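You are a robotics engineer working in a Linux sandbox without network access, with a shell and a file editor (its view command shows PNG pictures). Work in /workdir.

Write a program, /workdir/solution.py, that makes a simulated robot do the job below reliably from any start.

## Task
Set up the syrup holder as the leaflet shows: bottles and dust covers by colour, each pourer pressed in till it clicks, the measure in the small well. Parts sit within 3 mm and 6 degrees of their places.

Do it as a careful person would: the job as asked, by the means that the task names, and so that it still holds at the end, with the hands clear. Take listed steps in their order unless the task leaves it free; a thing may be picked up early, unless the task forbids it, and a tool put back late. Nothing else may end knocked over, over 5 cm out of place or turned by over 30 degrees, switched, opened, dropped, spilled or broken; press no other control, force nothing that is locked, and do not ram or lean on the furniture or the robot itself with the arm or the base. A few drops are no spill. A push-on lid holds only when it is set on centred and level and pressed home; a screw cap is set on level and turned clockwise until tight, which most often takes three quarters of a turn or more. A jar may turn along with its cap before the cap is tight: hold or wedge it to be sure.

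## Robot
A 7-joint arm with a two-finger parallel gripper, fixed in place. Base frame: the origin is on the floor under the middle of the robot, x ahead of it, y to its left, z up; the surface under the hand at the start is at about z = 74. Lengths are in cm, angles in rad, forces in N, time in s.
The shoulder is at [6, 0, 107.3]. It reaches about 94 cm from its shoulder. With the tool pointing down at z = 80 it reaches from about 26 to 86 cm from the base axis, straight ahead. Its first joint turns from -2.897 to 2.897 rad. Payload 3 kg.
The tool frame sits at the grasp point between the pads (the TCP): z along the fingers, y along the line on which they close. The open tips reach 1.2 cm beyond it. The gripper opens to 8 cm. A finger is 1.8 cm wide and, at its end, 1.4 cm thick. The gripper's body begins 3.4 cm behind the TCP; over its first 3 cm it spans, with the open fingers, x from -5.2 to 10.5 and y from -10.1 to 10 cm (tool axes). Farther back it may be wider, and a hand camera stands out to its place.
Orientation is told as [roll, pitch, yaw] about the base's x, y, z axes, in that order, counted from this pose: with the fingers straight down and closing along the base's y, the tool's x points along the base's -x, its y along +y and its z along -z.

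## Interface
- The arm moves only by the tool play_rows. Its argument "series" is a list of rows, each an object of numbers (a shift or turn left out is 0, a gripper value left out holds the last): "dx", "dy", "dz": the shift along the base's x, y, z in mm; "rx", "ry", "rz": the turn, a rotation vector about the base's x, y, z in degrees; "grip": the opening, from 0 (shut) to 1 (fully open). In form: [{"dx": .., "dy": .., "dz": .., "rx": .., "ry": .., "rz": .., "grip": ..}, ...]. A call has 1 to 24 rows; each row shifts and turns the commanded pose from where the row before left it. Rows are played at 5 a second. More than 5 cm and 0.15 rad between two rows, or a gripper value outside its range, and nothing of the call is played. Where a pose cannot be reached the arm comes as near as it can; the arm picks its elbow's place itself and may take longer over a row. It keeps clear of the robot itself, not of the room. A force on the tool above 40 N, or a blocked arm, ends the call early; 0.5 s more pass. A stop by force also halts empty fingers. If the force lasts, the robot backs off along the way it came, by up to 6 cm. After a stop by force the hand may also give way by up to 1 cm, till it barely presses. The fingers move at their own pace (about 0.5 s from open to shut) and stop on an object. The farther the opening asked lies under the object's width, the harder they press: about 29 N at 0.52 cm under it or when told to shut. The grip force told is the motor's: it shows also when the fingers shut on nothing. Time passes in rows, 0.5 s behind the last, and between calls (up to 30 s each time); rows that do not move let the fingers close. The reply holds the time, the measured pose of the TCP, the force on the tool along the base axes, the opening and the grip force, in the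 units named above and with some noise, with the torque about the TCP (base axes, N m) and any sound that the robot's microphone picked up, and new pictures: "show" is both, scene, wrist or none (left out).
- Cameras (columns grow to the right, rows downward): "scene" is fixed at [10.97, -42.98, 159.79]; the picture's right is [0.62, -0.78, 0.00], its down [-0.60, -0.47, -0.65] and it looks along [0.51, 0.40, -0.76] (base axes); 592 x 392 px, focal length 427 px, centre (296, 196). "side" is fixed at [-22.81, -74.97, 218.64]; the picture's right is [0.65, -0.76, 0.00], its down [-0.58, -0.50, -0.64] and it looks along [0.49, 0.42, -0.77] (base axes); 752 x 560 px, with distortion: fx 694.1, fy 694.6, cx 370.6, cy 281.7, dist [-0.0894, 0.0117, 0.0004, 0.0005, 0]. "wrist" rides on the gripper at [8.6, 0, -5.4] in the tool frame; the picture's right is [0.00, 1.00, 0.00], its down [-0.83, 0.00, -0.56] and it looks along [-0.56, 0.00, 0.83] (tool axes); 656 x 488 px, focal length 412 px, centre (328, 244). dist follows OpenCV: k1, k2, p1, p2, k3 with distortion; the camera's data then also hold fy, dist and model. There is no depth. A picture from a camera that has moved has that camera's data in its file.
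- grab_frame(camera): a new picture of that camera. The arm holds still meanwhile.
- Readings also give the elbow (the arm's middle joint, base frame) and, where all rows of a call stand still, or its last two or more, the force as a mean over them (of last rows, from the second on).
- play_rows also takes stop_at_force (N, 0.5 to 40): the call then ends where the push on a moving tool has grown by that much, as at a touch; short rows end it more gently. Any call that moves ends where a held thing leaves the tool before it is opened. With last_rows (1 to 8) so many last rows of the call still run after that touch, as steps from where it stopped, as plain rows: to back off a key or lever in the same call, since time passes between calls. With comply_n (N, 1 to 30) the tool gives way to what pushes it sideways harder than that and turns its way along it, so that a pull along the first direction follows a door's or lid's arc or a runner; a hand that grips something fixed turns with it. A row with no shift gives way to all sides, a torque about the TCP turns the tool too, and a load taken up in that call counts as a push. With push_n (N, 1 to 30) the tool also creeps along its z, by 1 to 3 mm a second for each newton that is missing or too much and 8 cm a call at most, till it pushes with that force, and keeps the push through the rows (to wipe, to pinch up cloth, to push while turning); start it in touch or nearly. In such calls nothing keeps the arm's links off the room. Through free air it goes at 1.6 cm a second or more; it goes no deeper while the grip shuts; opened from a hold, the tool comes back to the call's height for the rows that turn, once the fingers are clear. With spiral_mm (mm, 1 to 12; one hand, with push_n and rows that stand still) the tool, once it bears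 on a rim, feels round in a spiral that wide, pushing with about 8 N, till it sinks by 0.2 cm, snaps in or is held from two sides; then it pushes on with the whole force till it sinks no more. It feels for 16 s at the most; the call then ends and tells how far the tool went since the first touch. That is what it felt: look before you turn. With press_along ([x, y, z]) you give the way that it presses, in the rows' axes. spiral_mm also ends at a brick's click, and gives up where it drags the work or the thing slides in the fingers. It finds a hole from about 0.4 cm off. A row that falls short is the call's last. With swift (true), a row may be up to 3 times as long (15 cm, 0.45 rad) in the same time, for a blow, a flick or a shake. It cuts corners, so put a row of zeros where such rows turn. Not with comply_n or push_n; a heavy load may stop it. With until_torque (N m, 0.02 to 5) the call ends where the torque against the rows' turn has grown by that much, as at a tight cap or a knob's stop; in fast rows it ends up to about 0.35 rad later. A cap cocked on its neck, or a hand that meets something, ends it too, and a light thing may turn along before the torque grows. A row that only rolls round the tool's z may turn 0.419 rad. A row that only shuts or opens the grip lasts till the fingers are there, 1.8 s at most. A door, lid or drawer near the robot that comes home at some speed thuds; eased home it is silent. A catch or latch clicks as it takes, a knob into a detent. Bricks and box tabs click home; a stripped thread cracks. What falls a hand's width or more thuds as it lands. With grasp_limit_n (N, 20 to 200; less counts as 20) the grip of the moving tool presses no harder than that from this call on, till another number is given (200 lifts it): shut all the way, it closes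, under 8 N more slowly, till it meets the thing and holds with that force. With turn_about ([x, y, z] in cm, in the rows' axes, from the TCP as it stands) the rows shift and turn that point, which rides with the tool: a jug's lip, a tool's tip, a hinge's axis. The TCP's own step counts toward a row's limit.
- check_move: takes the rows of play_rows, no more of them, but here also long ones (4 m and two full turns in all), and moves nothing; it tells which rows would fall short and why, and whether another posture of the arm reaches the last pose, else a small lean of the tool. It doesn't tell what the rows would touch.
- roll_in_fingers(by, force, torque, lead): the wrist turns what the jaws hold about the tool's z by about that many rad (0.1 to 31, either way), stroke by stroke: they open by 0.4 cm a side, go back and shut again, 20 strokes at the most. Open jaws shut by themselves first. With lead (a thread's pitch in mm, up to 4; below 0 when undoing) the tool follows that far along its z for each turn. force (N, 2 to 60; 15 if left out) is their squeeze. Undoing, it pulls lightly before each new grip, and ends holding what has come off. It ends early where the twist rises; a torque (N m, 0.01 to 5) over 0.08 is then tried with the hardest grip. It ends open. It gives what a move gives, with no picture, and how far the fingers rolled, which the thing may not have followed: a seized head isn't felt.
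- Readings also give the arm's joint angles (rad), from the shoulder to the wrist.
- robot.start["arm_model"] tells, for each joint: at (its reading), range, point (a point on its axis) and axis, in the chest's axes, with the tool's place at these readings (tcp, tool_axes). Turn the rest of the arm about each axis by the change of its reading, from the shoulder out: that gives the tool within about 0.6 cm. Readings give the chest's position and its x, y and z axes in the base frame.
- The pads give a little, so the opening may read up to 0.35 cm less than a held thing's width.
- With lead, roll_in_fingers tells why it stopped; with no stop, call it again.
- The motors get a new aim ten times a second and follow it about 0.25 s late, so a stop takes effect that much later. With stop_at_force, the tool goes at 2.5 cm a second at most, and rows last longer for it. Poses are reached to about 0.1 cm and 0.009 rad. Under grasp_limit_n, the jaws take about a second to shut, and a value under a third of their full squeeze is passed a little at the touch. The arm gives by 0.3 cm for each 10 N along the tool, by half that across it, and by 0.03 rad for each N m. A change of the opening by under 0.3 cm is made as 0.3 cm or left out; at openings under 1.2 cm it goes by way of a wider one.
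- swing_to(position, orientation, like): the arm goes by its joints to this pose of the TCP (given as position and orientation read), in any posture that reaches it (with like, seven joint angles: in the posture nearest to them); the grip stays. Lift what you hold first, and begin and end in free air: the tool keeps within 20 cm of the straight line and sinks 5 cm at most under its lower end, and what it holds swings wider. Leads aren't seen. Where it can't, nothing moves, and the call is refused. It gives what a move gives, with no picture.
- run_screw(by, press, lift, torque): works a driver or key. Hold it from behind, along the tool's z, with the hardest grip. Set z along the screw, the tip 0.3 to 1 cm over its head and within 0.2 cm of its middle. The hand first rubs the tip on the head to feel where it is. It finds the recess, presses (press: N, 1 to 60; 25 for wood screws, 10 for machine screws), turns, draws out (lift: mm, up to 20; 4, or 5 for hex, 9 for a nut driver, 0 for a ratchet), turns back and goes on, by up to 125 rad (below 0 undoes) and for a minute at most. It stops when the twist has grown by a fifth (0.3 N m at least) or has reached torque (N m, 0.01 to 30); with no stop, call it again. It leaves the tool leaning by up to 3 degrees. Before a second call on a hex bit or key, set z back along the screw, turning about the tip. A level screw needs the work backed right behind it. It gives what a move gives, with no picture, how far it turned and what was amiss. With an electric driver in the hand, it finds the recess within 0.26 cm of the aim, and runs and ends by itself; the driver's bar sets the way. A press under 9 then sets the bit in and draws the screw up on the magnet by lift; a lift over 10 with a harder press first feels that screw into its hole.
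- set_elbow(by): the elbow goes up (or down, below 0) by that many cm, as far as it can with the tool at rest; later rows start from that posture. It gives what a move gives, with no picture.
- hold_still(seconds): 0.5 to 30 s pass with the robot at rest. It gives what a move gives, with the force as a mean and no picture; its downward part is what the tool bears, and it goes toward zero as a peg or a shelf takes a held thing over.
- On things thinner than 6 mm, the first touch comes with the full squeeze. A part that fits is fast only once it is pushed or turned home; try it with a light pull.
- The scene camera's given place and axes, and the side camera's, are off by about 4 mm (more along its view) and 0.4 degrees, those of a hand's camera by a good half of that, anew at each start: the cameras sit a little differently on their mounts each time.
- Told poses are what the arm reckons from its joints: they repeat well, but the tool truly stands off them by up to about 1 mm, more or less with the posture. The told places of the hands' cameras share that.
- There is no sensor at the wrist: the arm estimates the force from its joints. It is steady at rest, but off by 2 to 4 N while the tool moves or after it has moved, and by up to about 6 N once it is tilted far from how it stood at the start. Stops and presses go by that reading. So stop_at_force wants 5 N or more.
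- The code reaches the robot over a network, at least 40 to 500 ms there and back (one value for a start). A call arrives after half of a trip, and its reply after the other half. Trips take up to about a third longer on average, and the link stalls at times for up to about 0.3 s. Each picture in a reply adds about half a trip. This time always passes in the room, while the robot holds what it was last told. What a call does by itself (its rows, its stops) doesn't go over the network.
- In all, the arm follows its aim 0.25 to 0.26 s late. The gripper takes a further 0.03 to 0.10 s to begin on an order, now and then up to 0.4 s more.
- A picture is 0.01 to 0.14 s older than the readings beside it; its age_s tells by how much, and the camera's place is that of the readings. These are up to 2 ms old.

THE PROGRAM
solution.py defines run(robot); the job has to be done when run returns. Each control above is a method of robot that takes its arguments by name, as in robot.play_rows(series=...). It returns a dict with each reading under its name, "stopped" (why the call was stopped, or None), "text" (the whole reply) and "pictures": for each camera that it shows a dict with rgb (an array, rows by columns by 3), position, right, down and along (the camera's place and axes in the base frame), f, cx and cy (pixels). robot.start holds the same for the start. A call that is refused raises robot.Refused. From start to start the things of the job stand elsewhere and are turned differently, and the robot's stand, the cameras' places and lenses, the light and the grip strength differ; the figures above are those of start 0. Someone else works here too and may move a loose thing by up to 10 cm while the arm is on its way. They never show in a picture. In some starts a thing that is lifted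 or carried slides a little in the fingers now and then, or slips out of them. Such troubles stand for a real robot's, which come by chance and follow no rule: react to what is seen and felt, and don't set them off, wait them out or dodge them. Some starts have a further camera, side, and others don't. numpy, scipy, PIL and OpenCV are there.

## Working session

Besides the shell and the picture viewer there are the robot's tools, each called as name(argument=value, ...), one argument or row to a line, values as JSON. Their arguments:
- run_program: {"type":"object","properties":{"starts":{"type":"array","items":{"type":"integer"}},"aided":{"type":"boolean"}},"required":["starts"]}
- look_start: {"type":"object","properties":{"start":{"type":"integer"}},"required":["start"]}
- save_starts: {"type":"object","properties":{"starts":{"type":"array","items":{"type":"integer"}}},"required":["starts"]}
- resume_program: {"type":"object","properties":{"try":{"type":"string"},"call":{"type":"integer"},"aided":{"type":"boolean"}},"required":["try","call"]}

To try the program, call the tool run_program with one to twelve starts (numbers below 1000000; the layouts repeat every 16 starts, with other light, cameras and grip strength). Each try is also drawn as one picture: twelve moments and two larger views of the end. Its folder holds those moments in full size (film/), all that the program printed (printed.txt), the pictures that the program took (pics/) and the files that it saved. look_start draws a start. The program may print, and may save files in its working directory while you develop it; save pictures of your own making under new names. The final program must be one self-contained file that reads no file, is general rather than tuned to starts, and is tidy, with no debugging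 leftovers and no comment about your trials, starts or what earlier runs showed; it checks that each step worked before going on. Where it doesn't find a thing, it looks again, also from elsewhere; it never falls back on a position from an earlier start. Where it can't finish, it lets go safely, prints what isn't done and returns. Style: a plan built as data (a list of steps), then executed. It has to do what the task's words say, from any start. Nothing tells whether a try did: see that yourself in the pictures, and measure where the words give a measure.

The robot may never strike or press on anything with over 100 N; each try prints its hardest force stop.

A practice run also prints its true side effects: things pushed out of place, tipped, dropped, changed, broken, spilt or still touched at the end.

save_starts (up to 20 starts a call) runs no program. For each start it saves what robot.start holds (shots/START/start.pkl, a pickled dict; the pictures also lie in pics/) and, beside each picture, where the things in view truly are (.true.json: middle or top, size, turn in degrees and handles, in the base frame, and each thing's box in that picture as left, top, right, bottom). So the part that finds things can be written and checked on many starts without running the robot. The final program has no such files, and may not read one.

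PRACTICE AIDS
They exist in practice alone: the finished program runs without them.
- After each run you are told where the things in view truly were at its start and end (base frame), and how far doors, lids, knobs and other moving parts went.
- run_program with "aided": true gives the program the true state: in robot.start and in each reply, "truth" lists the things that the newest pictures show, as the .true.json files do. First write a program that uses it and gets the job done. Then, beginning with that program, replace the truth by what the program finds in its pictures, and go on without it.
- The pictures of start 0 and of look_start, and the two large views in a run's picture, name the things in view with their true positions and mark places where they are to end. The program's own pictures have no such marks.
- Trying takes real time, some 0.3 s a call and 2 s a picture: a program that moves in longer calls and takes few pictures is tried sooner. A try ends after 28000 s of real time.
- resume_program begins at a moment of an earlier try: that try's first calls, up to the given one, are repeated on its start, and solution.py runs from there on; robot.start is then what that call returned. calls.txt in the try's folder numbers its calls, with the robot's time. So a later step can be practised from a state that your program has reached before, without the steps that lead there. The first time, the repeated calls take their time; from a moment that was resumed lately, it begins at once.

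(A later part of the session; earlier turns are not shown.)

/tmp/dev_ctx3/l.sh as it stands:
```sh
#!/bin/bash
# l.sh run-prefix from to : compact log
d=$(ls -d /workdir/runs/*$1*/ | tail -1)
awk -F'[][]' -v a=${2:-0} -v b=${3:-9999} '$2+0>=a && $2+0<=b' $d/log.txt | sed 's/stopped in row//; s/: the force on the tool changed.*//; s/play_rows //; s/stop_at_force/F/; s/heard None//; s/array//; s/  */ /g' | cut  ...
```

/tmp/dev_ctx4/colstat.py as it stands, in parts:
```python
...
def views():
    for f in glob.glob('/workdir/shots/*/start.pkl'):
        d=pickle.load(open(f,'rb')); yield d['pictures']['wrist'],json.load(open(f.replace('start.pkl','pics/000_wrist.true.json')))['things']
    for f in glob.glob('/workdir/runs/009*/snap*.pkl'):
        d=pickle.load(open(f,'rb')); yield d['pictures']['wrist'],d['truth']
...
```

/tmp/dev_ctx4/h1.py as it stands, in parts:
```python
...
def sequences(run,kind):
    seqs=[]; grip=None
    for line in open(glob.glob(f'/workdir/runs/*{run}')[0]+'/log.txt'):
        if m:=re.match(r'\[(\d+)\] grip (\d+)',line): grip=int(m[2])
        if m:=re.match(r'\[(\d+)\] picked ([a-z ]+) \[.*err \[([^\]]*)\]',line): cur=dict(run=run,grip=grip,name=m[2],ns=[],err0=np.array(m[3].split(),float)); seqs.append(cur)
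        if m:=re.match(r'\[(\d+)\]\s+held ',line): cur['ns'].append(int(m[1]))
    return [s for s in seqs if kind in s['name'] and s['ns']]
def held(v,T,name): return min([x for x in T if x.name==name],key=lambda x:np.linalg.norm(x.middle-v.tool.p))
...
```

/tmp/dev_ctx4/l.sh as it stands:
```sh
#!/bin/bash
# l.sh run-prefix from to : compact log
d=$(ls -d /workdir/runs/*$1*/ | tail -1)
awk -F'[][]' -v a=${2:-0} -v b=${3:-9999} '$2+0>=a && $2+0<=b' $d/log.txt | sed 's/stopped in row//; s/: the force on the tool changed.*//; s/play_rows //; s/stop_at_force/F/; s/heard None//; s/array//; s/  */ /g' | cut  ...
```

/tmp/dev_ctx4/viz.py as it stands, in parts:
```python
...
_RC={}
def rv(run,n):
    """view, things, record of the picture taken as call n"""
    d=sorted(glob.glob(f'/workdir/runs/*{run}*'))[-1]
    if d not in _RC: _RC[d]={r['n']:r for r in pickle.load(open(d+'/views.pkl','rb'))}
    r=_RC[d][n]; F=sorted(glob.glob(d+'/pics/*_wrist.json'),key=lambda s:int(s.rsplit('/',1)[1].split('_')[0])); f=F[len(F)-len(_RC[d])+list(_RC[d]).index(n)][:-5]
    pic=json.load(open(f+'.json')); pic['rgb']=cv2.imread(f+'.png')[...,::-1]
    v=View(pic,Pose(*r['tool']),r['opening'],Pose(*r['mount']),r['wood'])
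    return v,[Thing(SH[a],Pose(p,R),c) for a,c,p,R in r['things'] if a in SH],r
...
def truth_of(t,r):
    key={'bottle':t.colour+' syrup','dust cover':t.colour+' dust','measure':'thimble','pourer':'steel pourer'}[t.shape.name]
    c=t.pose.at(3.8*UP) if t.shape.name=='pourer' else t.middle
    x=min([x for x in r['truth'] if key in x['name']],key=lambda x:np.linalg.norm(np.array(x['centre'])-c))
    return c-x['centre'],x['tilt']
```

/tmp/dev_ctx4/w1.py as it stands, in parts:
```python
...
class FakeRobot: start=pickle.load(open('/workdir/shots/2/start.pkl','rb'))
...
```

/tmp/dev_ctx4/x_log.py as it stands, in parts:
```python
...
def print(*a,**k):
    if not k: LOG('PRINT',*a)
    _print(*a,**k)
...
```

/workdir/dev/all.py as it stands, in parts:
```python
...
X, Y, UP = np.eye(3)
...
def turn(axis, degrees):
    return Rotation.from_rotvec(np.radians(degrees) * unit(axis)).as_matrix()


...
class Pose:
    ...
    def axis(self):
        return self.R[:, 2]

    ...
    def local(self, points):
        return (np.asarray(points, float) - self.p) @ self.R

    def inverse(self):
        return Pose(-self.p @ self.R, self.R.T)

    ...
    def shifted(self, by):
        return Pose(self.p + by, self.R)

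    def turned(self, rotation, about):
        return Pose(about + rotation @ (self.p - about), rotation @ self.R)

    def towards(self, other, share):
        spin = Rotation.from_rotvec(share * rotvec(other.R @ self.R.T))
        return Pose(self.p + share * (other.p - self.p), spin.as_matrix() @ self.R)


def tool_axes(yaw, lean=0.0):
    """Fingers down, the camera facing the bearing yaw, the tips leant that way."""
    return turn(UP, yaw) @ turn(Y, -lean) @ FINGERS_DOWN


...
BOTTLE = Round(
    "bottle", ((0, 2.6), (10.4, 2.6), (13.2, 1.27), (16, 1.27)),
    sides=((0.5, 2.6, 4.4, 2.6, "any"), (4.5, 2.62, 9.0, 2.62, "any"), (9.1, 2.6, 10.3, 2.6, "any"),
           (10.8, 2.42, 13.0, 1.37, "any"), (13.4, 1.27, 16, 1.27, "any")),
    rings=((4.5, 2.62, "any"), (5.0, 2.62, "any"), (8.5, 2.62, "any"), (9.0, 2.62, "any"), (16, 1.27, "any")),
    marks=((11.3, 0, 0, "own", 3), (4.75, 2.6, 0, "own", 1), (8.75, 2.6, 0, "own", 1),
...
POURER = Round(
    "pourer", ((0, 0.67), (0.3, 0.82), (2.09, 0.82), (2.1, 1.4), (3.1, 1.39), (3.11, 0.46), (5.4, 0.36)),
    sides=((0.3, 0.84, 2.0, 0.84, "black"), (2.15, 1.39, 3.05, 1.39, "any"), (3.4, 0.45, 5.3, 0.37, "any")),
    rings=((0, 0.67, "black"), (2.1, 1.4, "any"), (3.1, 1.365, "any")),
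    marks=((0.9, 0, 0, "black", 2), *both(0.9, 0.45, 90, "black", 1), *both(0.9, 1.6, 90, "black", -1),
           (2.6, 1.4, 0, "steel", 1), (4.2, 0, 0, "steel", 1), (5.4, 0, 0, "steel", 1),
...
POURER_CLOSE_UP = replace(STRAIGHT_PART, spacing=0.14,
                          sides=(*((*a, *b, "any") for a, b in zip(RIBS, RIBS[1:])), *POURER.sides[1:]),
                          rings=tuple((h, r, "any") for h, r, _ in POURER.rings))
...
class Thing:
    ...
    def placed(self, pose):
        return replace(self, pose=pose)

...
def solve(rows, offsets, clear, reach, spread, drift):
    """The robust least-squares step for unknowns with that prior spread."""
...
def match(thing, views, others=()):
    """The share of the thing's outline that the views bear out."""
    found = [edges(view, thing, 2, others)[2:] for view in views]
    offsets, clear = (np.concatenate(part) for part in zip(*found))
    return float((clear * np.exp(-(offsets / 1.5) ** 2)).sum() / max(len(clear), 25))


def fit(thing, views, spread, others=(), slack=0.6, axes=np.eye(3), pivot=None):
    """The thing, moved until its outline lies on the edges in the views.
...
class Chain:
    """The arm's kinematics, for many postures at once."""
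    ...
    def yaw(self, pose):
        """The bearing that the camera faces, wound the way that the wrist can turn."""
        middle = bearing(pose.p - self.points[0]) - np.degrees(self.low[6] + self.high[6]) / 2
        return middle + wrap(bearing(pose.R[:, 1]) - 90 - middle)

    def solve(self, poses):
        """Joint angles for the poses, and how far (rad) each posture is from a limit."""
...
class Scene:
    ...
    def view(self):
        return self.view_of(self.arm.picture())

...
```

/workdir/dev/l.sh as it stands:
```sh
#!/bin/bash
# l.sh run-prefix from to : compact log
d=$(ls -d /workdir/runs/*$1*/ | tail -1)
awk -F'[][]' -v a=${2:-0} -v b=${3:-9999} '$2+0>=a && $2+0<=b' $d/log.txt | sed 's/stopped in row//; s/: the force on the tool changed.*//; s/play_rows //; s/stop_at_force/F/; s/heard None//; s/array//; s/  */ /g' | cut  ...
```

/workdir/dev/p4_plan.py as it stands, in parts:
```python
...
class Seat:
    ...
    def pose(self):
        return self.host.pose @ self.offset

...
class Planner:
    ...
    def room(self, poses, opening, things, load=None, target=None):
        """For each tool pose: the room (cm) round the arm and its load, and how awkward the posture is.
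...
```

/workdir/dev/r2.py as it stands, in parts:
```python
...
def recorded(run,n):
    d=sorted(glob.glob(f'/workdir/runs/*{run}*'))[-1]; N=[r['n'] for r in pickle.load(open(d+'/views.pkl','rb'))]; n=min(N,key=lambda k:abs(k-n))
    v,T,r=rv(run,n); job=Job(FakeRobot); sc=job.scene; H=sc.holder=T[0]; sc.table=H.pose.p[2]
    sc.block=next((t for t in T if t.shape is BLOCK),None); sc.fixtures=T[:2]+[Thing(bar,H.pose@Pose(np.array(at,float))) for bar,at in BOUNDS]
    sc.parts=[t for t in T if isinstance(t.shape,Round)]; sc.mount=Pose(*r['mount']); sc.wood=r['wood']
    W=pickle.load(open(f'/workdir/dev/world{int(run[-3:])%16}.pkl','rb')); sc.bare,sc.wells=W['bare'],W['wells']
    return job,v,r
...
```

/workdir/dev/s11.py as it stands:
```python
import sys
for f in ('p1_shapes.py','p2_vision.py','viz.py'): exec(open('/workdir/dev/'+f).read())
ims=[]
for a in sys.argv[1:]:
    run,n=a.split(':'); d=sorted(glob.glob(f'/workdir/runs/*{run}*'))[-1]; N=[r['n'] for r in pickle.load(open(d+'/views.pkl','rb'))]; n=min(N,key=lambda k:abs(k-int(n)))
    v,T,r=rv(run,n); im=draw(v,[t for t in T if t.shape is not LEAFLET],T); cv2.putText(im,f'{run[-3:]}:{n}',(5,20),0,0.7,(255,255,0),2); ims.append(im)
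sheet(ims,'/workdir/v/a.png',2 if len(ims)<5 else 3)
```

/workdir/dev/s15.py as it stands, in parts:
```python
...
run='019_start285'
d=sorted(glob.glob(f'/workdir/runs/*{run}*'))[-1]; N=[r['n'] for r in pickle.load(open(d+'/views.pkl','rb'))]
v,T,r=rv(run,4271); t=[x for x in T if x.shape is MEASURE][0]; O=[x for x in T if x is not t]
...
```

```bash
cd /workdir/dev; cat > r7.py <<'E'
exec(open('/workdir/dev/r2.py').read().split("if __name__=='__main__':\n  for")[0])
job,v,r=recorded('020_start303',78); sc=job.scene; print(r['n'],v.tool.p,v.tool.axis,np.array(r['joints']),sc.arm.chain.yaw(v.tool),r['opening'])
al=sc.aloft
print(al.room([v.tool.shifted(h*UP) for h in range(29)],r['opening'],sc.things)[0])
print(sc.arm.chain.solve([v.tool.shifted(h*UP) for h in range(0,29,3)]))
top=Pose(v.tool.p+20*UP,tool_axes(sc.arm.chain.yaw(v.tool)))
print(al.room([v.tool.towards(top,h/20) for h in range(21)],r['opening'],sc.things)[0])
print(sc.holder.pose.local(v.tool.p))
E
python3 r7.py; ./l.sh 020_start301 60 200 200
```

```text
78 [58.2  -5.29 84.45] [-0.16 -0.06 -0.98] [-0.95  0.57  0.87  2.15 -0.68  0.89 -3.2 ] 205.1922794516375 2.3
[-31.76 -27.76 -23.76 -19.76 -15.76 -11.76  -7.76  -3.76  -5.    -5.    -5.    -5.    -5.    -5.    -5.    -5.    -5.    -5.    -5.    -5.    -5.    -5.    -5.    -5.    -5.    -5.    -5.    -5.
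  -5.  ]
(array([[-0.08,  0.37, -0.  ,  2.19, -0.11,  0.74, -3.58],
       [-0.08,  0.3 , -0.  ,  2.19, -0.11,  0.8 , -3.59],
       [-0.08,  0.25, -0.  ,  2.18, -0.1 ,  0.87, -3.59],
       [-0.08,  0.19, -0.  ,  2.17, -0.1 ,  0.94, -3.6 ],
       [-0.08,  0.14, -0.  ,  2.15, -0.09,  1.01, -3.61],
       [-0.08,  0.1 , -0.  ,  2.12, -0.09,  1.08, -3.61],
       [-0.08,  0.07, -0.  ,  2.08, -0.08,  1.15, -3.62],
       [-0.07,  0.04, -0.  ,  2.04, -0.08,  1.22, -3.62],
       [-0.07,  0.01, -0.  ,  1.99, -0.08,  1.3 , -3.63],
       [-0.07, -0.  , -0.  ,  1.93, -0.08,  1.37, -3.63]]), array([0.07, 0.06, 0.05, 0.05, 0.04, 0.03, 0.03, 0.02, 0.02, 0.01]))
[-31.76 -27.74 -23.71 -19.69  -5.    -5.    -5.    -5.    -5.    -5.    -5.    -5.    -5.    -5.    -5.    -5.    -5.    -5.    -5.    -5.    -5.  ]
[-32.39 -21.46  10.48]
[60] grip 0 merit 2.0 open 4.54
[66] picked red bottle [ 75.14 -26.45 73.94] tilt 0.0 m 0.66 err [ 0.04 -0.15 -0.06] tilt 0 w 2.46 q [-0.25 0.81 -0.16 1.34 0.14 1. -0.44]
[68] held red bottle [ 75.22 -26.42 75.39] tilt 0.3 m 0.70 err [ 0.09 -0.13 -0.11] tilt 0 shift [-0.06 -0.03 0.08] turn 0.3
[70] held red bottle [67.16 7.55 78.94] tilt 2.3 m 0.55 err [ 0.46 -0.03 -1.07] tilt 0 shift [-0.61 0.16 0.92] turn 2.3
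[72] held red bottle [66.44 7.29 79.97] tilt 0.4 m 0.53 err [ 0.39 -0.07 -1.13] tilt 3 shift [0.06 0. 0.05] turn 0.2
[73] lined up; host shift [-0.06 -0.04 0.02] 0.8
[74] ~ {'F': 6} [66.48, 7.33, 92.32] [0.8, -1.2, -4.5] w 2.46 14
[77] held red bottle [66.58 7.61 79.79] tilt 0.7 m 0.55 err [ 0.38 -0.03 -1.11] tilt 3 shift [ 0.17 0.08 -0.05] turn 0.7
[79] held red bottle [66.53 7.46 79.99] tilt 0.3 m 0.55 err [ 0.41 0.03 -1.11] tilt 2 shift [-0.03 0. -0.06] turn 0.1
[80] lined up; host shift [0.02 0.02 0.01] 0.79
[81] ~ {'F': 6} [66.55, 7.34, 92.34] [-3.2, -0.4, -4.0] w 2.46 14
[84] held red bottle [66.72 7.76 79.65] tilt 0.3 m 0.54 err [ 0.39 -0.02 -1.15] tilt 3 shift [-0. -0.02 0.04] turn 0.1
[86] held red bottle [66.58 7.35 80. ] tilt 0.3 m 0.54 err [ 0.33 -0.03 -1.1 ] tilt 3 shift [-0.03 0.01 -0.02] turn 0.1
[87] lined up; host shift [-0.02 -0.01 0.01] 0.78
[88] ~ {'F': 6} [66.62, 7.31, 92.29] [-0.3, -0.4, -3.3] w 2.46 14
[91] held red bottle [66.51 7.79 79.65] tilt 0.5 m 0.53 err [ 0.38 0. -1.15] tilt 3 shift [ 0.2 -0.02 0.04] turn 0.7
[93] held red bottle [66.41 7.34 79.97] tilt 0.3 m 0.51 err [ 0.36 0.03 -1.13] tilt 3 shift [ 0.01 -0.01 -0.06] turn 0.0
[94] lined up; host shift [-0.01 0.02 0. ] 0.8
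[95] ~ {'F': 6} [66.47, 7.38, 92.32] [-2.1, 0.5, -2.5] w 2.46 14
[96] ~ {'push_n': 8, 'spiral_mm': 4, 'press_along': [0, 0, -1]} [66.98, 7.39, 89.22] [-1.8, 0.5, -3.0] w 2.46 4: it sank and bears again, or is
[98] held red bottle [67.02 7.79 74.83] tilt 1.5 m 0.56 err [ 0.37 0.08 -1.07] tilt 2 shift [ 0.13 0.01 -0.06] turn 0.5
[99] ~ {'F': 7} [67.0, 7.41, 89.24] [-1.0, 1.7, -2.2] w 2.46 6
[101] PRINT red bottle: the red bottle would not go in; looking again
[101] look_round [66.97 7.58 76.94] (-75, -25, 25, 75)
[111] searched; missing [] True ['red bottle [66.54 7.4 74.74] tilt 0.0 m 0.62 err [ 0.14 -0.1 -0.06] tilt 0']
[111] == choose yellow bottle | yellow bottle [70.1 28.62 73.94] tilt 0.0 m 0.55 err [ 0.2 0.02 -0.06] tilt 0 merit 1.99 seat (([66.55, 0.38, 74.74]), 3.2) t 519 clock 309.1
[115] grip 0 merit 2.0 open 4.54
[121] picked yellow bottle [69.99 28.5 73.94] tilt 0.0 m 0.55 err [ 0.09 -0.1 -0.06] tilt 0 w 2.53 q [ 0.25 0.68 0.2 1.57 -0.16 0.9 -0.36]
[123] held yellow bottle [69.94 28.52 75.41] tilt 0.2 m 0.66 err [ 0.12 -0.1 -0.09] tilt 0 shift [-0.01 -0.07 0.04] turn 0.3
[126] held yellow bottle [66.57 0.39 79.87] tilt 0.3 m 0.60 err [ 0.11 -0.11 -0.13] tilt 1 shift [0.02 0.05 0.13] turn 0.1
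[127] lined up; host shift [-0.04 -0.03 -0. ] 0.78
[129] ~ {'F': 7} [66.54, 0.35, 89.32] [-2.9, -0.7, -3.1] w 2.53 13
[129] pressed True off [-0.03 0. -0.09]
[129] seated off [-0.03 0. -0.09] 0.2
[132] recheck yellow bottle [66.45 0.33 74.74] tilt 0.0 m 0.66 err [ 0.05 -0.17 -0.06] tilt 0
[132] == choose green bottle | green bottle [ 67.04 -31.01 73.94] tilt 0.0 m 0.58 err [ 0.14 -0.11 -0.06] tilt 0 merit 1.99 seat (([66.53, -6.62, 74.74]), 3.2) t 590 clock 358.2
[137] grip 0 merit 2.0 open 4.54
[143] picked green bottle [ 66.92 -30.97 73.94] tilt 0.0 m 0.58 err [ 0.02 -0.07 -0.06] tilt 0 w 2.52 q [-0.37 0.63 -0.12 1.66 0.09 0.87 -0.52]
[145] held green bottle [ 66.97 -30.99 75.45] tilt 0.4 m 0.55 err [ 0.02 -0.16 -0.05] tilt 0 shift [-0.22 -0.11 -0.07] turn 1.0
[147] held green bottle [66.89 -6.37 79.61] tilt 1.7 m 0.49 err [ 0.21 -0.02 -0.29] tilt 0 shift [-0.29 0.25 0.28] turn 1.5
[149] held green bottle [66.62 -6.66 79.88] tilt 0.7 m 0.52 err [ 0.22 -0.06 -0.42] tilt 2 shift [-0.12 0.03 0.07] turn 0.5
[150] lined up; host shift [-0.08 -0.03 0.01] 0.82
[151] ~ {'F': 6} [66.51, -6.64, 92.34] [-1.2, 2.3, -2.3] w 2.52 12
[154] held green bottle [65.69 -6.58 79.56] tilt 2.3 m 0.50 err [ 0.31 -0.04 -0.45] tilt 5 shift [0.6 0.15 0.01] turn 2.4
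[156] held green bottle [66.42 -6.65 79.92] tilt 0.2 m 0.51 err [ 0.35 0.06 -0.48] tilt 3 shift [-0.01 0. 0.07] turn 0.1
[157] lined up; host shift [-0.01 0.01 0. ] 0.79
[158] ~ {'F': 6} [66.51, -6.68, 92.35] [-2.8, -0.1, -2.0] w 2.51 12
[161] held green bottle [66.33 -6.92 79.45] tilt 0.2 m 0.50 err [ 0.34 0.06 -0.55] tilt 3 shift [0.03 0.02 0.1 ] turn 0.1
[163] held green bottle [66.47 -6.65 80.01] tilt 0.3 m 0.47 err [ 0.32 0.15 -0.49] tilt 3 shift [-0.03 0.03 -0.06] turn 0.2
[164] lined up; host shift [-0. -0.02 0. ] 0.79
[165] ~ {'F': 6} [66.46, -6.61, 92.31] [-2.2, 0.3, -2.2] w 2.46 12
[168] held green bottle [66.16 -6.7 79.49] tilt 1.1 m 0.43 err [ 0.39 0.18 -0.71] tilt 5 shift [ 0.27 -0. 0.14] turn 1.1
[170] held green bottle [66.37 -6.69 80.09] tilt 0.3 m 0.47 err [ 0.4 0.13 -0.51] tilt 4 shift [ 0.07 -0.04 -0.1 ] turn 0.3
[171] lined up; host shift [0. 0.01 0.01] 0.79
[172] ~ {'F': 6} [66.49, -6.64, 92.31] [-1.6, 1.4, -3.2] w 2.46 13
[175] held green bottle [66.54 -6.68 78.09] tilt 1.1 m 0.46 err [ 0.28 0.15 -0.51] tilt 5 shift [ 0.25 0.07 -0.14] turn 1.0
[178] held green bottle [ 67.16 -31.08 75.96] tilt 0.4 m 0.40 err [ 0.31 0.05 -0.54] tilt 4 shift [-0.05 -0.09 0.07] turn 0.4
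[179] lined up; host shift [0. 0. 0.] 0.81
[181] ~ {'F': 7} [66.98, -31.01, 88.47] [-2.5, 1.9, -3.6] w 2.46 15
[181] pressed True off [ 0.02 0.05 -0.36]
[181] seated off [ 0.02 0.05 -0.36] 0.3
[184] look_round [ 66.97 -31.02 81.94] (-60, 0, 60)
[191] recheck green bottle [ 66.28 -31.58 73.94] tilt 0.0 m 0.63 err [ 0.08 -0.18 -0.06] tilt 0
[191] PRINT green bottle: the green bottle would not go in; looking again
[191] look_round [ 66.28 -31.58 76.94] (-75, -25, 25, 75)
[199] searched; missing [] True ['green bottle [ 66.29 -31.6 73.94] tilt 0.0 m 0.59 err [ 0.09 -0.2 -0.06] tilt 0']
[199] == choose green bottle | green bottle [ 66.29 -31.6 73.94] tilt 0.0 m 0.59 err [ 0.09 -0.2 -0.06] tilt 0 merit 1.95 seat (([66.53, -6.62, 74.74]), 3.2) t 906 clock 535.2
```

```bash
cd /workdir/dev; ./l.sh 020_start301 0 60 200 | head -8; ./l.sh 020_start301 520 640 200; cat h2.py | head -30
```

```text
[29] searched; missing [] True ['pourer [49.34 -2.97 75.26] tilt 89.7 m 0.55 err [ 0.15 -0.01 -0.02] tilt 92 yaw -142.0']
[29] holder [66.54 -5.12 73.94] 0.81 [-0.06 0.11 -0.46] [-0.07 0.09 -0.09] missing [] t 204
[29] holder:0.81 leaflet:0.63 neighbour:0.00 neighbour:0.00 wall:0.00 tabs:0.00 pourer block:0.82 red bottle:0.66 yellow bottle:0.55 green bottle:0.58 purple bottle:0.61 red dust cover:0.76 yellow dus
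[29] == choose freeing a pourer | pourer [60.8 12.06 75.38] tilt 91.0 m 0.66 err [ 0.12 -0.03 0.01] tilt 92 yaw -93.0 merit 0.93 seat (([49.41, 23.92, 75.39]), 0.0) t 225 clock 53.8
[33] grip 13 merit 1.23 open 3.0
[40] picked pourer [60.73 12.02 75.39] tilt 90.3 m 0.66 err [ 0.15 -0.08 0.07] tilt 92 yaw -93.0 w 0.91 q [-0.24 0.59 0.37 2.16 -0.48 0.46 -2.62]
[42] held pourer [60.62 12.02 76.98] tilt 90.6 m 0.51 err [ 0.05 -0.08 0.14] tilt 92 yaw -43.0 shift [-0.1 -0.03 -0.14] turn 0.5
[45] held pourer [49.49 23.9 77.49] tilt 92.4 m 0.81 err [ 0.15 -0.08 0.03] tilt 93 yaw -180.0 shift [-0.09 -0.09 -0.05] turn 2.3
[523] picked copper measure [61.49 25.14 73.94] tilt 0.0 m 0.62 err [ 0.29 -0.06 -0.06] tilt 0 w 3.51 q [ 0.84 0.7 -0.54 2.16 -0.83 -0.24 1.19]
[525] held copper measure [61.34 25.15 75.57] tilt 0.2 m 0.81 err [ 0.15 -0.05 0.07] tilt 0 shift [ 0.1 -0. -0.2] turn 0.1
[529] held copper measure [50.81 3.18 84.78] tilt 0.8 m 0.89 err [ 0.06 -0.02 0.08] tilt 1 shift [ 0.04 -0.02 0.08] turn 0.1
[531] ~ {} [51.52, 2.26, 81.36] [-3.0, -0.5, -1.6] w 3.39 7: the force on the tool passed i
[533] held copper measure [51.59 2.06 78.04] tilt 1.7 m 0.78 err [ 0. -0.03 0.04] tilt 2 shift [-0.42 -0.06 -0.87] turn 0.5
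[535] held copper measure [61.42 25.14 75.85] tilt 0.2 m 0.79 err [ 0.12 0.04 -0.05] tilt 1 shift [ 0.01 -0. 0.12] turn 0.2
[536] lined up; host shift [0. 0. 0.] 0.81
[538] ~ {'F': 7} [61.46, 25.3, 78.31] [-1.2, 0.1, 1.0] w 3.39 11
[538] pressed True off [-0.04 -0.01 -0.05]
[538] seated off [-0.04 -0.01 -0.05] 0.1
[541] recheck copper measure [61.39 25.27 73.94] tilt 0.0 m 0.73 err [ 0.19 0.07 -0.06] tilt 0
[541] PRINT copper measure: 7: the force on the tool passed its limit at 44 N (the readings are from after the stop); the commanded pose is now the measured one; looking again
[541] look_round [61.39 25.27 76.94] (-75, -25, 25, 75)
[543] elbow {'by': 4.6098379253783435} [ 0.61 0.45 -0.44 1.86 -2.34 -0.56 2.06]
[547] elbow {'by': 4.709091206703988} [ 0.62 0.45 -0.45 1.86 -2.35 -0.57 2.08]
[550] elbow {'by': 4.6508631422978794} [ 0.62 0.45 -0.45 1.86 -2.36 -0.57 2.07]
[553] elbow {'by': 4.624812903199228} [ 0.7 0.45 -0.52 1.87 -2.33 -0.57 2.09]
[554] searched; missing [] True ['copper measure [61.27 25.2 73.94] tilt 0.0 m 0.68 err [ 0.07 -0. -0.06] tilt 0']
[554] == choose copper measure | copper measure [61.27 25.2 73.94] tilt 0.0 m 0.68 err [ 0.07 -0. -0.06] tilt 0 merit 1.67 seat (([ 66.51, -18.82, 74.74]), 3.2) t 1936 clock 1333.0
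[556] elbow {'by': 4.616819997570872} [ 0.69 0.45 -0.52 1.88 -2.33 -0.57 2.08]
[559] elbow {'by': 4.503874650133696} [ 0.75 0.44 -0.58 1.9 -2.31 -0.56 2.09]
[560] grip 0 merit 1.97 open 5.6
[563] elbow {'by': 5.488428463821734} [ 1.26 0.77 -1.06 2.11 -1.57 -0.47 2.07]
[567] picked copper measure [61.5 25.21 73.94] tilt 0.0 m 0.68 err [ 0.3 0.01 -0.06] tilt 0 w 3.46 q [ 0.87 0.74 -0.62 2.06 -1.24 -0.26 1.61]
[569] held copper measure [61.39 25.21 75.51] tilt 0.2 m 0.82 err [ 0.19 -0.09 0.01] tilt 0 shift [ 0.04 -0.01 -0.09] turn 0.1
[573] held copper measure [50.74 3.3 87.21] tilt 0.2 m 0.89 err [0.03 0. 0.01] tilt 0 shift [ 0.06 -0.01 -0.01] turn 0.0
[576] held copper measure [51.29 2.28 80.44] tilt 0.8 m 0.82 err [ 0.05 -0.03 0.04] tilt 1 shift [ 0.01 0.05 -0. ] turn 0.2
[578] ~ {} [51.35, 2.48, 81.28] [-3.7, 0.5, -1.2] w 3.39 7: the force on the tool passed i
[580] held copper measure [51.49 2.3 77.8 ] tilt 2.5 m 0.77 err [0.05 0. 0. ] tilt 3 shift [-0.32 -0.11 -0.62] turn 0.8
[582] held copper measure [61.3 25.23 75.94] tilt 0.3 m 0.79 err [ 0.19 -0.08 0.04] tilt 1 shift [-0.03 0.02 0.05] turn 0.2
[583] lined up; host shift [0. 0. 0.] 0.81
[585] ~ {'F': 7} [61.51, 25.31, 78.62] [-0.4, -1.9, 0.8] w 3.39 10
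[585] pressed True off [0.1 0.07 0.09]
[585] seated off [0.1 0.07 0.09] 0.1
[588] recheck copper measure [61.49 25.32 73.94] tilt 0.0 m 0.72 err [ 0.19 -0.08 -0.06] tilt 0
[588] PRINT copper measure: 7: the force on the tool passed its limit at 50 N (the readings are from after the stop); the commanded pose is now the measured one; looking again
[588] look_round [61.49 25.32 76.94] (-75, -25, 25, 75)
[590] elbow {'by': 3.2104600552612794} [-0.69 0.2 1.21 2.01 -0.1 1.21 0.57]
[594] swing None [ 0.34 -0.04 0.14 1.8 0.02 1.59 0.04]
[601] searched; missing [] True ['copper measure [61.47 25.33 73.94] tilt 0.0 m 0.63 err [ 0.17 -0.07 -0.06] tilt 0']
[601] == choose copper measure | copper measure [61.47 25.33 73.94] tilt 0.0 m 0.63 err [ 0.17 -0.07 -0.06] tilt 0 merit 1.63 seat (([ 66.51, -18.82, 74.74]), 3.2) t 2043 clock 1424.4
[605] grip 1 merit 1.92 open 5.6
[612] picked copper measure [61.25 25.31 73.94] tilt 0.0 m 0.63 err [-0.05 -0.09 -0.06] tilt 0 w 3.51 q [ 0.1 1.03 0.38 1.25 -0.07 1.56 -2.71]
[614] held copper measure [61.29 25.36 75.46] tilt 0.2 m 0.85 err [-0. -0.04 -0.04] tilt 0 shift [-0.03 0. -0.08] turn 0.2
[618] held copper measure [ 66.51 -18.81 79.86] tilt 0.4 m 0.76 err [-0. -0.12 -0.04] tilt 0 shift [ 0.01 -0.02 0.02] turn 0.2
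[619] lined up; host shift [-0.09 -0.07 -0.02] 0.68
[621] ~ {'F': 7} [66.43, -18.8, 80.02] [-3.0, 0.1, -0.5] w 3.51 10
[621] pressed True off [-0.02 0.03 0.05]
[621] seated off [-0.02 0.03 0.05] 0.5
[624] recheck copper measure [ 66.37 -18.72 74.72] tilt 0.0 m 0.80 err [-0.03 0.08 -0.08] tilt 0
[624] look_round [66.54 -5.12 85.94] (-40, 0, 40)
[631] searched; missing [] True ['copper measure [ 66.37 -18.79 74.72] tilt 0.0 m 0.63 err [-0.03 0.01 -0.08] tilt 0']
[631] PRINT The syrup holder is set up.
[631] end t 2127
import sys
exec(open('/workdir/dev/h1.py').read().split("if __name__")[0])
ims=[]
for a in sys.argv[1:]:
    run,n=a.split(':'); n=int(n)
    s=[s for s in sequences(run,'') if n in s['ns']][0]
    v,T,r=rv(run,s['ns'][0]); t=held(v,T,s['name']); inhand=v.tool.inverse()@t.pose
    v,T,r=rv(run,n); t=held(v,T,s['name']); p=t.placed(v.tool@inhand)
    if p.shape is POURER: p=replace(p,shape=STRAIGHT_PART)
    im=draw(v,[p],[o for o in T if o is not t],scale=2.5)[620:1220,520:1120].copy(); cv2.putText(im,a[4:],(5,20),0,0.7,(255,255,0),2); ims.append(im)
sheet(ims,'v/a.png',3)
```

```bash
cd /workdir/dev; python3 s11.py 020_start301:68 020_start301:70 020_start301:72 020_start301:147
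```

```text
(no output)
```

View /workdir/v/a.png

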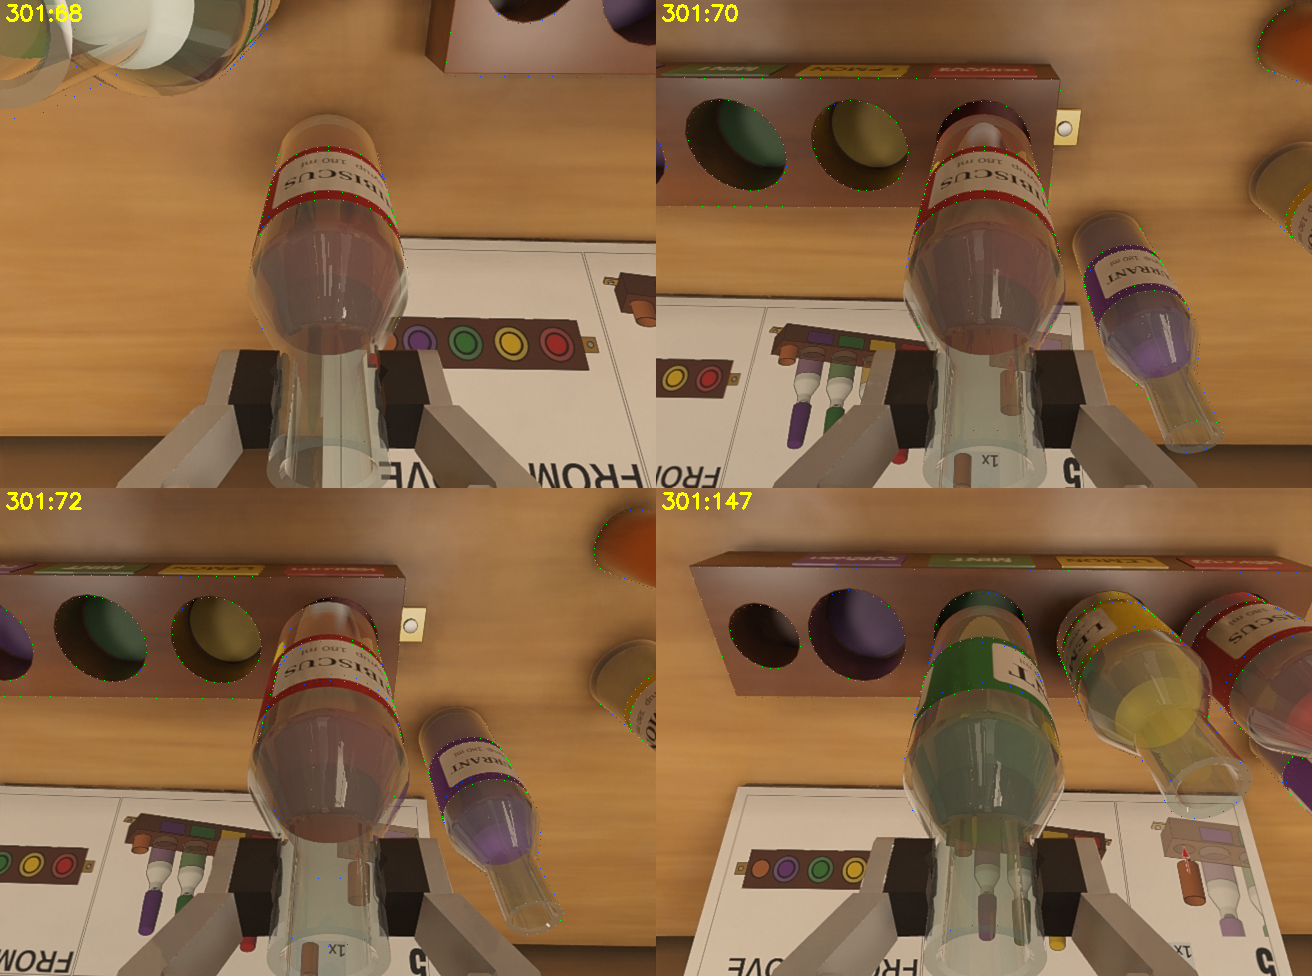

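```bash
cd /workdir/dev; sed -n '520,533p' ../runs/020_start301/calls.txt | cut -c1-330; cat > r8.py <<'E'
exec(open('/workdir/dev/r2.py').read().split("if __name__=='__main__':\n  for")[0])
ch=Chain(FakeRobot.start); print(ch.low,ch.high)
for n in (520,525,529,533,569,573,576,614,618):
    job,v,r=recorded('020_start301',n); print(r['n'],v.tool.p,v.tool.axis,round(ch.yaw(v.tool)),np.array(r['joints']),ch.solve([v.tool]))
run='020_start301'
for a,b,name in ((68,70,'red bottle'),(145,147,'green bottle')):
    v,T,r=rv(run,b); t=[x for x in T if x.name==name][0]; O=[x for x in T if x is not t]; tool=v.tool
    print('unfitted',match(t,[v],O),truth_of(t,r))
    spread=(0.02,0.04,0.3,1,4,0.5)
    for by in (0,-0.6,0.5,1,1.5):
        f=fit(t.placed(t.pose.shifted(-by*t.pose.axis)),[v],spread,O,0.4,tool.R,tool.p); print(by,round(f.match,2),truth_of(f,r))
E
python3 r8.py; grep -rl "short" ../runs/*/printed.txt | head; grep -n "check_move" ../runs/*/calls.txt | head -3
```

```text
520 1271.5 s grab_frame
521 1275.8 s play_rows
522 1277.8 s play_rows
523 1279.3 s play_rows
524 1280.7 s play_rows
525 1280.8 s grab_frame
526 1295.9 s play_rows
527 1296.9 s play_rows
528 1298.1 s play_rows
529 1298.2 s grab_frame
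530 1302.3 s play_rows
531 1304.2 s play_rows
532 1305.6 s play_rows
533 1305.7 s grab_frame
[-2.86 -1.73 -2.86  0.1  -2.86 -0.58 -3.65] [2.86 1.73 2.86 3.04 2.86 3.12 2.08]
520 [57.94 24.54 85.33] [ 0.49  0.09 -0.87] 10 [ 0.93  0.47 -0.61  2.33 -0.9  -0.17  1.19] (array([[ 0.93,  0.45, -0.46,  2.42, -0.06, -0.18,  0.44]]), array([0.4]))
525 [61.52 25.19 80.75] [ 0.49  0.09 -0.87] 10 [ 0.81  0.65 -0.51  2.18 -0.85 -0.21  1.18] (array([[ 0.77,  0.62, -0.33,  2.26, -0.01, -0.21,  0.39]]), array([0.37]))
529 [50.81  3.33 90.05] [ 0.27  0.43 -0.86] 59 [-0.94  0.47  0.78  2.17 -2.75 -0.48  1.53] (array([[ 0.06, -0.01, -0.01,  2.63,  1.17,  0.47, -2.04]]), array([0.41]))
533 [51.54  2.3  82.35] [ 0.25  0.45 -0.86] 62 [-0.76  0.64  0.5   2.13 -2.51 -0.41  1.11] (array([[ 0.  ,  0.24,  0.02,  2.52,  1.4 ,  0.46, -2.39]]), array([0.52]))
569 [61.47 25.23 80.75] [ 0.49  0.09 -0.87] 10 [ 0.78  0.66 -0.51  2.08 -1.28 -0.18  1.58] (array([[ 0.78,  0.62, -0.33,  2.26, -0.01, -0.21,  0.39]]), array([0.37]))
573 [50.78  3.42 92.48] [ 0.27  0.42 -0.87] 58 [-1.    0.44  0.88  2.15 -2.83 -0.53  1.66] (array([[ 0.05, -0.08, -0.02,  2.64,  1.05,  0.5 , -1.9 ]]), array([0.39]))
576 [51.3   2.38 85.71] [ 0.26  0.44 -0.86] 61 [-0.83  0.57  0.62  2.14 -2.66 -0.45  1.33] (array([[ 0.02,  0.14,  0.  ,  2.57,  1.29,  0.47, -2.24]]), array([0.47]))
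614 [61.26 25.37 80.68] [-0.64 -0.   -0.77] 180 [ 0.09  1.    0.38  1.26 -0.06  1.57 -2.71] (array([[ 0.35,  0.96,  0.  ,  1.26,  0.22,  1.59, -2.86]]), array([0.77]))
618 [ 66.47 -18.79  85.11] [-0.21  0.6  -0.77] 110 [-0.53  0.84  0.12  1.39  0.39  1.45 -2.5 ] (array([[-0.45,  0.84,  0.01,  1.38,  0.47,  1.46, -2.54]]), array([0.89]))
unfitted 0.6958415893688727 (array([ 0.16, -0.1 , -0.14]), 0)
0 0.45 (array([ 0.29, -0.06, -0.3 ]), 0)
-0.6 0.54 (array([ 0.15, -0.11,  0.43]), 0)
0.5 0.47 (array([ 0.33, -0.02, -0.56]), 0)
1 0.55 (array([ 0.46, -0.03, -1.07]), 0)
1.5 0.44 (array([ 0.58, -0.03, -1.5 ]), 0)
unfitted 0.3927997427786963 (array([ 0.08, -0.14, -0.01]), 0)
0 0.49 (array([ 0.21, -0.02, -0.29]), 0)
-0.6 0.43 (array([ 0.2 , -0.03,  0.23]), 0)
0.5 0.46 (array([ 0.24, -0.  , -0.59]), 0)
1 0.51 (array([ 0.33,  0.01, -0.99]), 0)
1.5 0.4 (array([ 0.44, -0.03, -1.39]), 0)
../runs/003_start1/printed.txt
../runs/003_start1/calls.txt:26:26 30.7 s check_move
```

```bash
cd /workdir/dev; grep -n "passed i" ../runs/020_start305/log.txt | cut -c1-200; ./l.sh 020_start305 168 202 200;  ./l.sh 020_start305 325 365 200
```

```text
[170] grip 3 merit 1.65 open 4.76
[176] picked pourer [42.38 11.04 75.37] tilt 90.2 m 0.53 err [-0.08 0.02 0.06] tilt 92 yaw -41.0 w 2.69 q [ 0.3 0.45 -0.17 2.41 0.69 0.79 0.25]
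[178] held pourer [42.38 11. 77.1 ] tilt 91.8 m 0.75 err [-0.05 0.01 0.08] tilt 92 yaw -2.0 shift [ 0.07 -0.03 -0.17] turn 1.5
[181] held pourer [66.13 5.5 92.82] tilt 0.9 m 0.12 err [ 2.17 -3.35 2.62] tilt 62 yaw -87.0 shift [0.02 0.02 0.11] turn 0.8
[182] lined up; host shift [ 0. -0. 0.03] 0.59
[184] ~ {'F': 15} [66.39, 5.23, 92.16] [-0.7, -1.0, 2.0] w 0.54 10
[185] ~ {'F': 20} [66.4, 5.19, 92.15] [0.1, -0.5, 2.8] w 0.54 10
[186] ~ {'F': 26} [66.44, 5.18, 92.14] [0.2, -1.1, 4.4] w 0.54 13
[187] ~ {'F': 32} [66.61, 5.2, 92.16] [-2.3, -1.4, 7.1] w 0.54 15: the force on the tool passed 
[187] pressed True off [0.3 0. 0.37]
[187] seated off [0.3 0. 0.37] 0.9
[190] look_round [66.21 5.42 91.45] (-45, 45)
[195] look_round [66.21 5.5 91.81] (-60, 0, 60)
[201] recheck ('NONE', 'pourer')
[201] PRINT pourer in the yellow bottle: the pourer did not stay as it was put; looking again
[201] look_round [66.21 5.5 77.02] (-75, -25, 25, 75)
[325] picked pourer [38.02 18.32 75.38] tilt 90.0 m 0.65 err [-0.04 0.03 0.08] tilt 92 yaw -6.0 w 2.69 q [ 0.31 0.36 -0.05 2.65 1.59 0.7 0.21]
[327] held pourer [37.97 18.32 77.05] tilt 90.8 m 0.84 err [-0.06 0.04 0.09] tilt 92 yaw -4.0 shift [ 0.06 -0.02 -0.1 ] turn 0.9
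[330] held pourer [66.22 -1.63 92.7 ] tilt 0.1 m 0.84 err [ 0.02 -0.02 -0. ] tilt 1 yaw -64.0 shift [-0.08 -0.03 0.01] turn 0.2
[331] lined up; host shift [ 0.03 0.02 -0. ] 0.41
[333] ~ {'F': 15} [66.47, -1.87, 91.79] [-1.8, -3.0, -2.7] w 2.69 heard snap 12
[333] pressed True off [0.05 0. 0.02]
[333] seated off [0.05 0. 0.02] 0.4
[336] look_round [66.28 -1.64 91.42] (-45, 45)
[341] recheck pourer [66.27 -1.63 88.72] tilt 0.0 m 0.64 err [-0.03 -0.03 0.02] tilt 0 yaw -63.0
[341] released True pourer [66.27 -1.63 88.72] tilt 0.0 m 0.65 err [-0.03 -0.03 0.02] tilt 0 yaw -63.0 bend -68
[341] == choose pourer in the purple bottle | pourer [56.91 7.48 77.56] tilt 89.3 m 0.61 err [-0.09 -0.1 0. ] tilt 91 yaw -89.0 merit -5.0 seat None t 1630 clock 905.8
[350] PRINT pourer in the purple bottle: the pourer had to be pushed free; looking again
[350] look_round [54.21 7.43 77.02] (-75, -25, 25, 75)
[352] elbow {'by': 3.53960904836768} [ 2.78 0.32 -2.61 2.4 0.25 1.2 0.31]
[356] swing None [ 0.28 -0.05 -0.05 1.81 0. 1.59 0.03]
[363] look_round [54.31 9.96 75.32] (-60, 0, 60)
```

```bash
cd /workdir/dev; grep -i -B3 -A3 "short" ../runs/003_start1/printed.txt | cut -c1-700 | head -30; cat h1.py; ls ../runs | tr '\n' ' '
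```

```text
joints allow a turn about the tool's z of: [2.094, -3.84]
chest position: [0.0, 0.01, 107.3]
chest axes: [[1.0, 0.0, 0.0], [0.0, 1.0, 0.0], [0.0, 0.0, 1.0]]
{'stopped': None, 'text': 'would fall short: row 1 (row 1: the arm is stretched; short by 5.8 cm and 0.0 rad; no clear posture reaches the last pose from here)', 'would fall short': 'row 1 (row 1: the arm is stretched; short by 5.8 cm and 0.0 rad; no clear posture reaches the last pose from here)', 'truth': [{'name': 'red syrup bottle', 'centre': [76.4, -22.1, 82.0], 'size': [5.2, 5.2, 16.0], 'yaw': -149.0, 'tilt': 0, 'foot_top_z': [74.0, 90.0]}, {'name': 'red dust cover', 'centre': [52.1, -20.4, 77.9], 'size': [3.6, 3.6, 7.9], 'yaw': 51.0, 'tilt': 0, 'foot_top_z': [74.0, 81.9]}, {'name': 'yellow syrup bottle', 'centre': [60.2, 29.4, 82.0], 'size': [5.2, 5.2, 16.0], 'yaw': -114.0, 'tilt': 0,
FAINT=0.15
"""dataset of held sequences"""
import sys,re,os
for f in ('p1_shapes.py','p2_vision.py','viz.py'): exec(open('/workdir/dev/'+f).read())
def sequences(run,kind):
    seqs=[]; grip=None
    for line in open(glob.glob(f'/workdir/runs/*{run}')[0]+'/log.txt'):
        if m:=re.match(r'\[(\d+)\] grip (\d+)',line): grip=int(m[2])
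        if m:=re.match(r'\[(\d+)\] picked ([a-z ]+) \[.*err \[([^\]]*)\]',line): cur=dict(run=run,grip=grip,name=m[2],ns=[],err0=np.array(m[3].split(),float)); seqs.append(cur)
        if m:=re.match(r'\[(\d+)\]\s+held ',line): cur['ns'].append(int(m[1]))
    return [s for s in seqs if kind in s['name'] and s['ns']]
def held(v,T,name): return min([x for x in T if x.name==name],key=lambda x:np.linalg.norm(x.middle-v.tool.p))
if __name__=='__main__':
  for run in sys.argv[2:]:
    for s in sequences(run,sys.argv[1]):
        v,T,r=rv(run,s['ns'][0]); t=held(v,T,s['name']); inhand=v.tool.inverse()@t.pose
        out=[]
        for n in s['ns'][:3]:
            v,T,r=rv(run,n); t=held(v,T,s['name']); p=t.placed(v.tool@inhand); e,tl=truth_of(p,r)
            out.append(f"{n} z{p.pose.p[2]:.0f} {(v.tool.R.T@e).round(1)} {p.tilt-tl:+.0f}")
        print(run[-3:],'g',s['grip'],' | '.join(out))
002_start1 003_start1 004_start15 005_start1 006_start1 007_start1 009_start208 009_start209 009_start210 009_start211 009_start212 009_start213 009_start214 009_start215 010_start1 010_start17 010_start4 010_start8 011_start232 011_start233 011_start234 011_start235 011_start236 011_start237 011_start238 011_start239 012_start224 012_start225 012_start226 012_start227 012_start228 012_start229 012_start230 012_start231 013_start240 013_start243 014_start243 015_start1 015_start258 015_start259 015_start261 015_start264 015_start271 016_start256 016_start258 016_start260 016_start262 016_start263 016_start265 016_start266 016_start267 016_start268 016_start269 016_start270 017_start272 017_start276 017_start278 017_start279 017_start282 017_start284 018_start279 019_start285 019_start286 019_start289 019_start291 019_start293 019_start297 020_start300 020_start301 020_start302 020_start303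 020_start304 020_start305 
```

```bash
cd /workdir/dev; cat > h8.py <<'E'
"""replay in-hand fits with variants: h8.py kind"""
exec(open('/workdir/dev/h1.py').read().split("if __name__")[0])
RUNS=[os.path.basename(d) for d in sorted(glob.glob('/workdir/runs/*')) if os.path.basename(d)[:3] in ('015','016','017','018','020') and os.path.exists(d+'/views.pkl')]
def variant(part,view,others,slacks=(0.4,),margin=0.08,swiv=None):
    tool=view.tool
    plain=replace(part,shape=POURER_CLOSE_UP) if part.shape is POURER else part
    lengthwise=abs(part.pose.axis@tool.axis)>0.9
    spread=(0.02 if lengthwise else 0.2,0.04,0.3,1,swiv or (4 if part.shape in (POURER,BOTTLE) else 0.7),0.5)
    slides=[-by*part.pose.axis for by in (-0.6,0.5,1,1.5,2.1)]
    if not lengthwise: slides+=[0.7*tool.R@(np.cos(way),0,np.sin(way)) for way in np.radians(range(0,360,60))]
    poses=[part.pose.shifted(s) for s in slides]+[part.pose.turned(turn(tool.R[:,1],s),tool.p) for s in (10,-10,22,-22,36,-36)]
    F=lambda pose,slack:fit(plain.placed(pose),[view],spread,others,slack,tool.R,tool.p)
    stayed=max((F(part.pose,s) for s in slacks),key=lambda t:t.match)
    best=max((F(p,0.4) for p in poses),key=lambda t:t.match)
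    return replace(best if best.match>max(stayed.match+margin,0.35) else stayed,shape=part.shape)
if __name__=='__main__':
  VAR={'old':{},'tight':dict(slacks=(0.1,0.4)),'tight3':dict(slacks=(0.05,0.15,0.4))}
  out=[]; part_i,parts=int(sys.argv[2]),int(sys.argv[3])
  for run in RUNS[part_i::parts]:
    for s in sequences(run,sys.argv[1]):
        try:
            D=[rv(run,n) for n in s['ns'][:3]]; t=held(D[0][0],D[0][1],s['name'])
            if not D[0][2]['truth']: continue
        except Exception as e: continue
        for name,kw in VAR.items():
            inhand=D[0][0].tool.inverse()@t.pose
            for i,(v,T,r) in enumerate(D):
                h=held(v,T,s['name']); f=variant(h.placed(v.tool@inhand),v,[o for o in T if o is not h],**kw); inhand=v.tool.inverse()@f.pose
                try: e,tl=truth_of(f,r)
                except ValueError: continue
                out.append((name,run,s['name'],s['grip'],r['n'],i,f.match,*(v.tool.R.T@e),f.tilt-tl))
    _RC.clear()
    pickle.dump(out,open(f'/tmp/h8_{sys.argv[1]}_{part_i}.pkl','wb'))
E
(timeout 1500 python3 h8.py bottle 0 2 > /tmp/h8a.txt 2>&1 &); timeout 570 python3 h8.py bottle 1 2; cat /tmp/h8a.txt; grep -h "held" ../runs/01[5-8]*/log.txt ../runs/020*/log.txt | grep -v STRESS | sed -E 's/.*held ([a-z]+ )?(bottle|pourer|dust cover|measure).* m ([0-9.]+) .*/\2 \3/' | awk '{k=$1; v=$NF; b=int(v*10); h[k" "b]++} END{for(x in h) print x,h[x]}' | sort | tr '\n' ';'
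```

```text
[100] 0 1;[115] 0 1;[126] 0 1;[152] 0 1;[178] 0 1;[204] 0 1;[210] 0 1;[213] 0 1;[284] 0 1;[309] 0 1;[352] 0 1;[412] 0 1;[565] 0 1;[74] 0 1;bottle 4 6;bottle 5 29;bottle 6 106;bottle 7 41;dust 2 3;dust 3 7;dust 4 13;dust 5 16;dust 6 15;dust 7 30;dust 8 64;dust 9 50;measure 6 4;measure 7 20;measure 8 25;measure 9 1;pourer 1 1;pourer 2 2;pourer 3 3;pourer 4 25;pourer 5 55;pourer 6 46;pourer 7 67;pourer 8 74;
```

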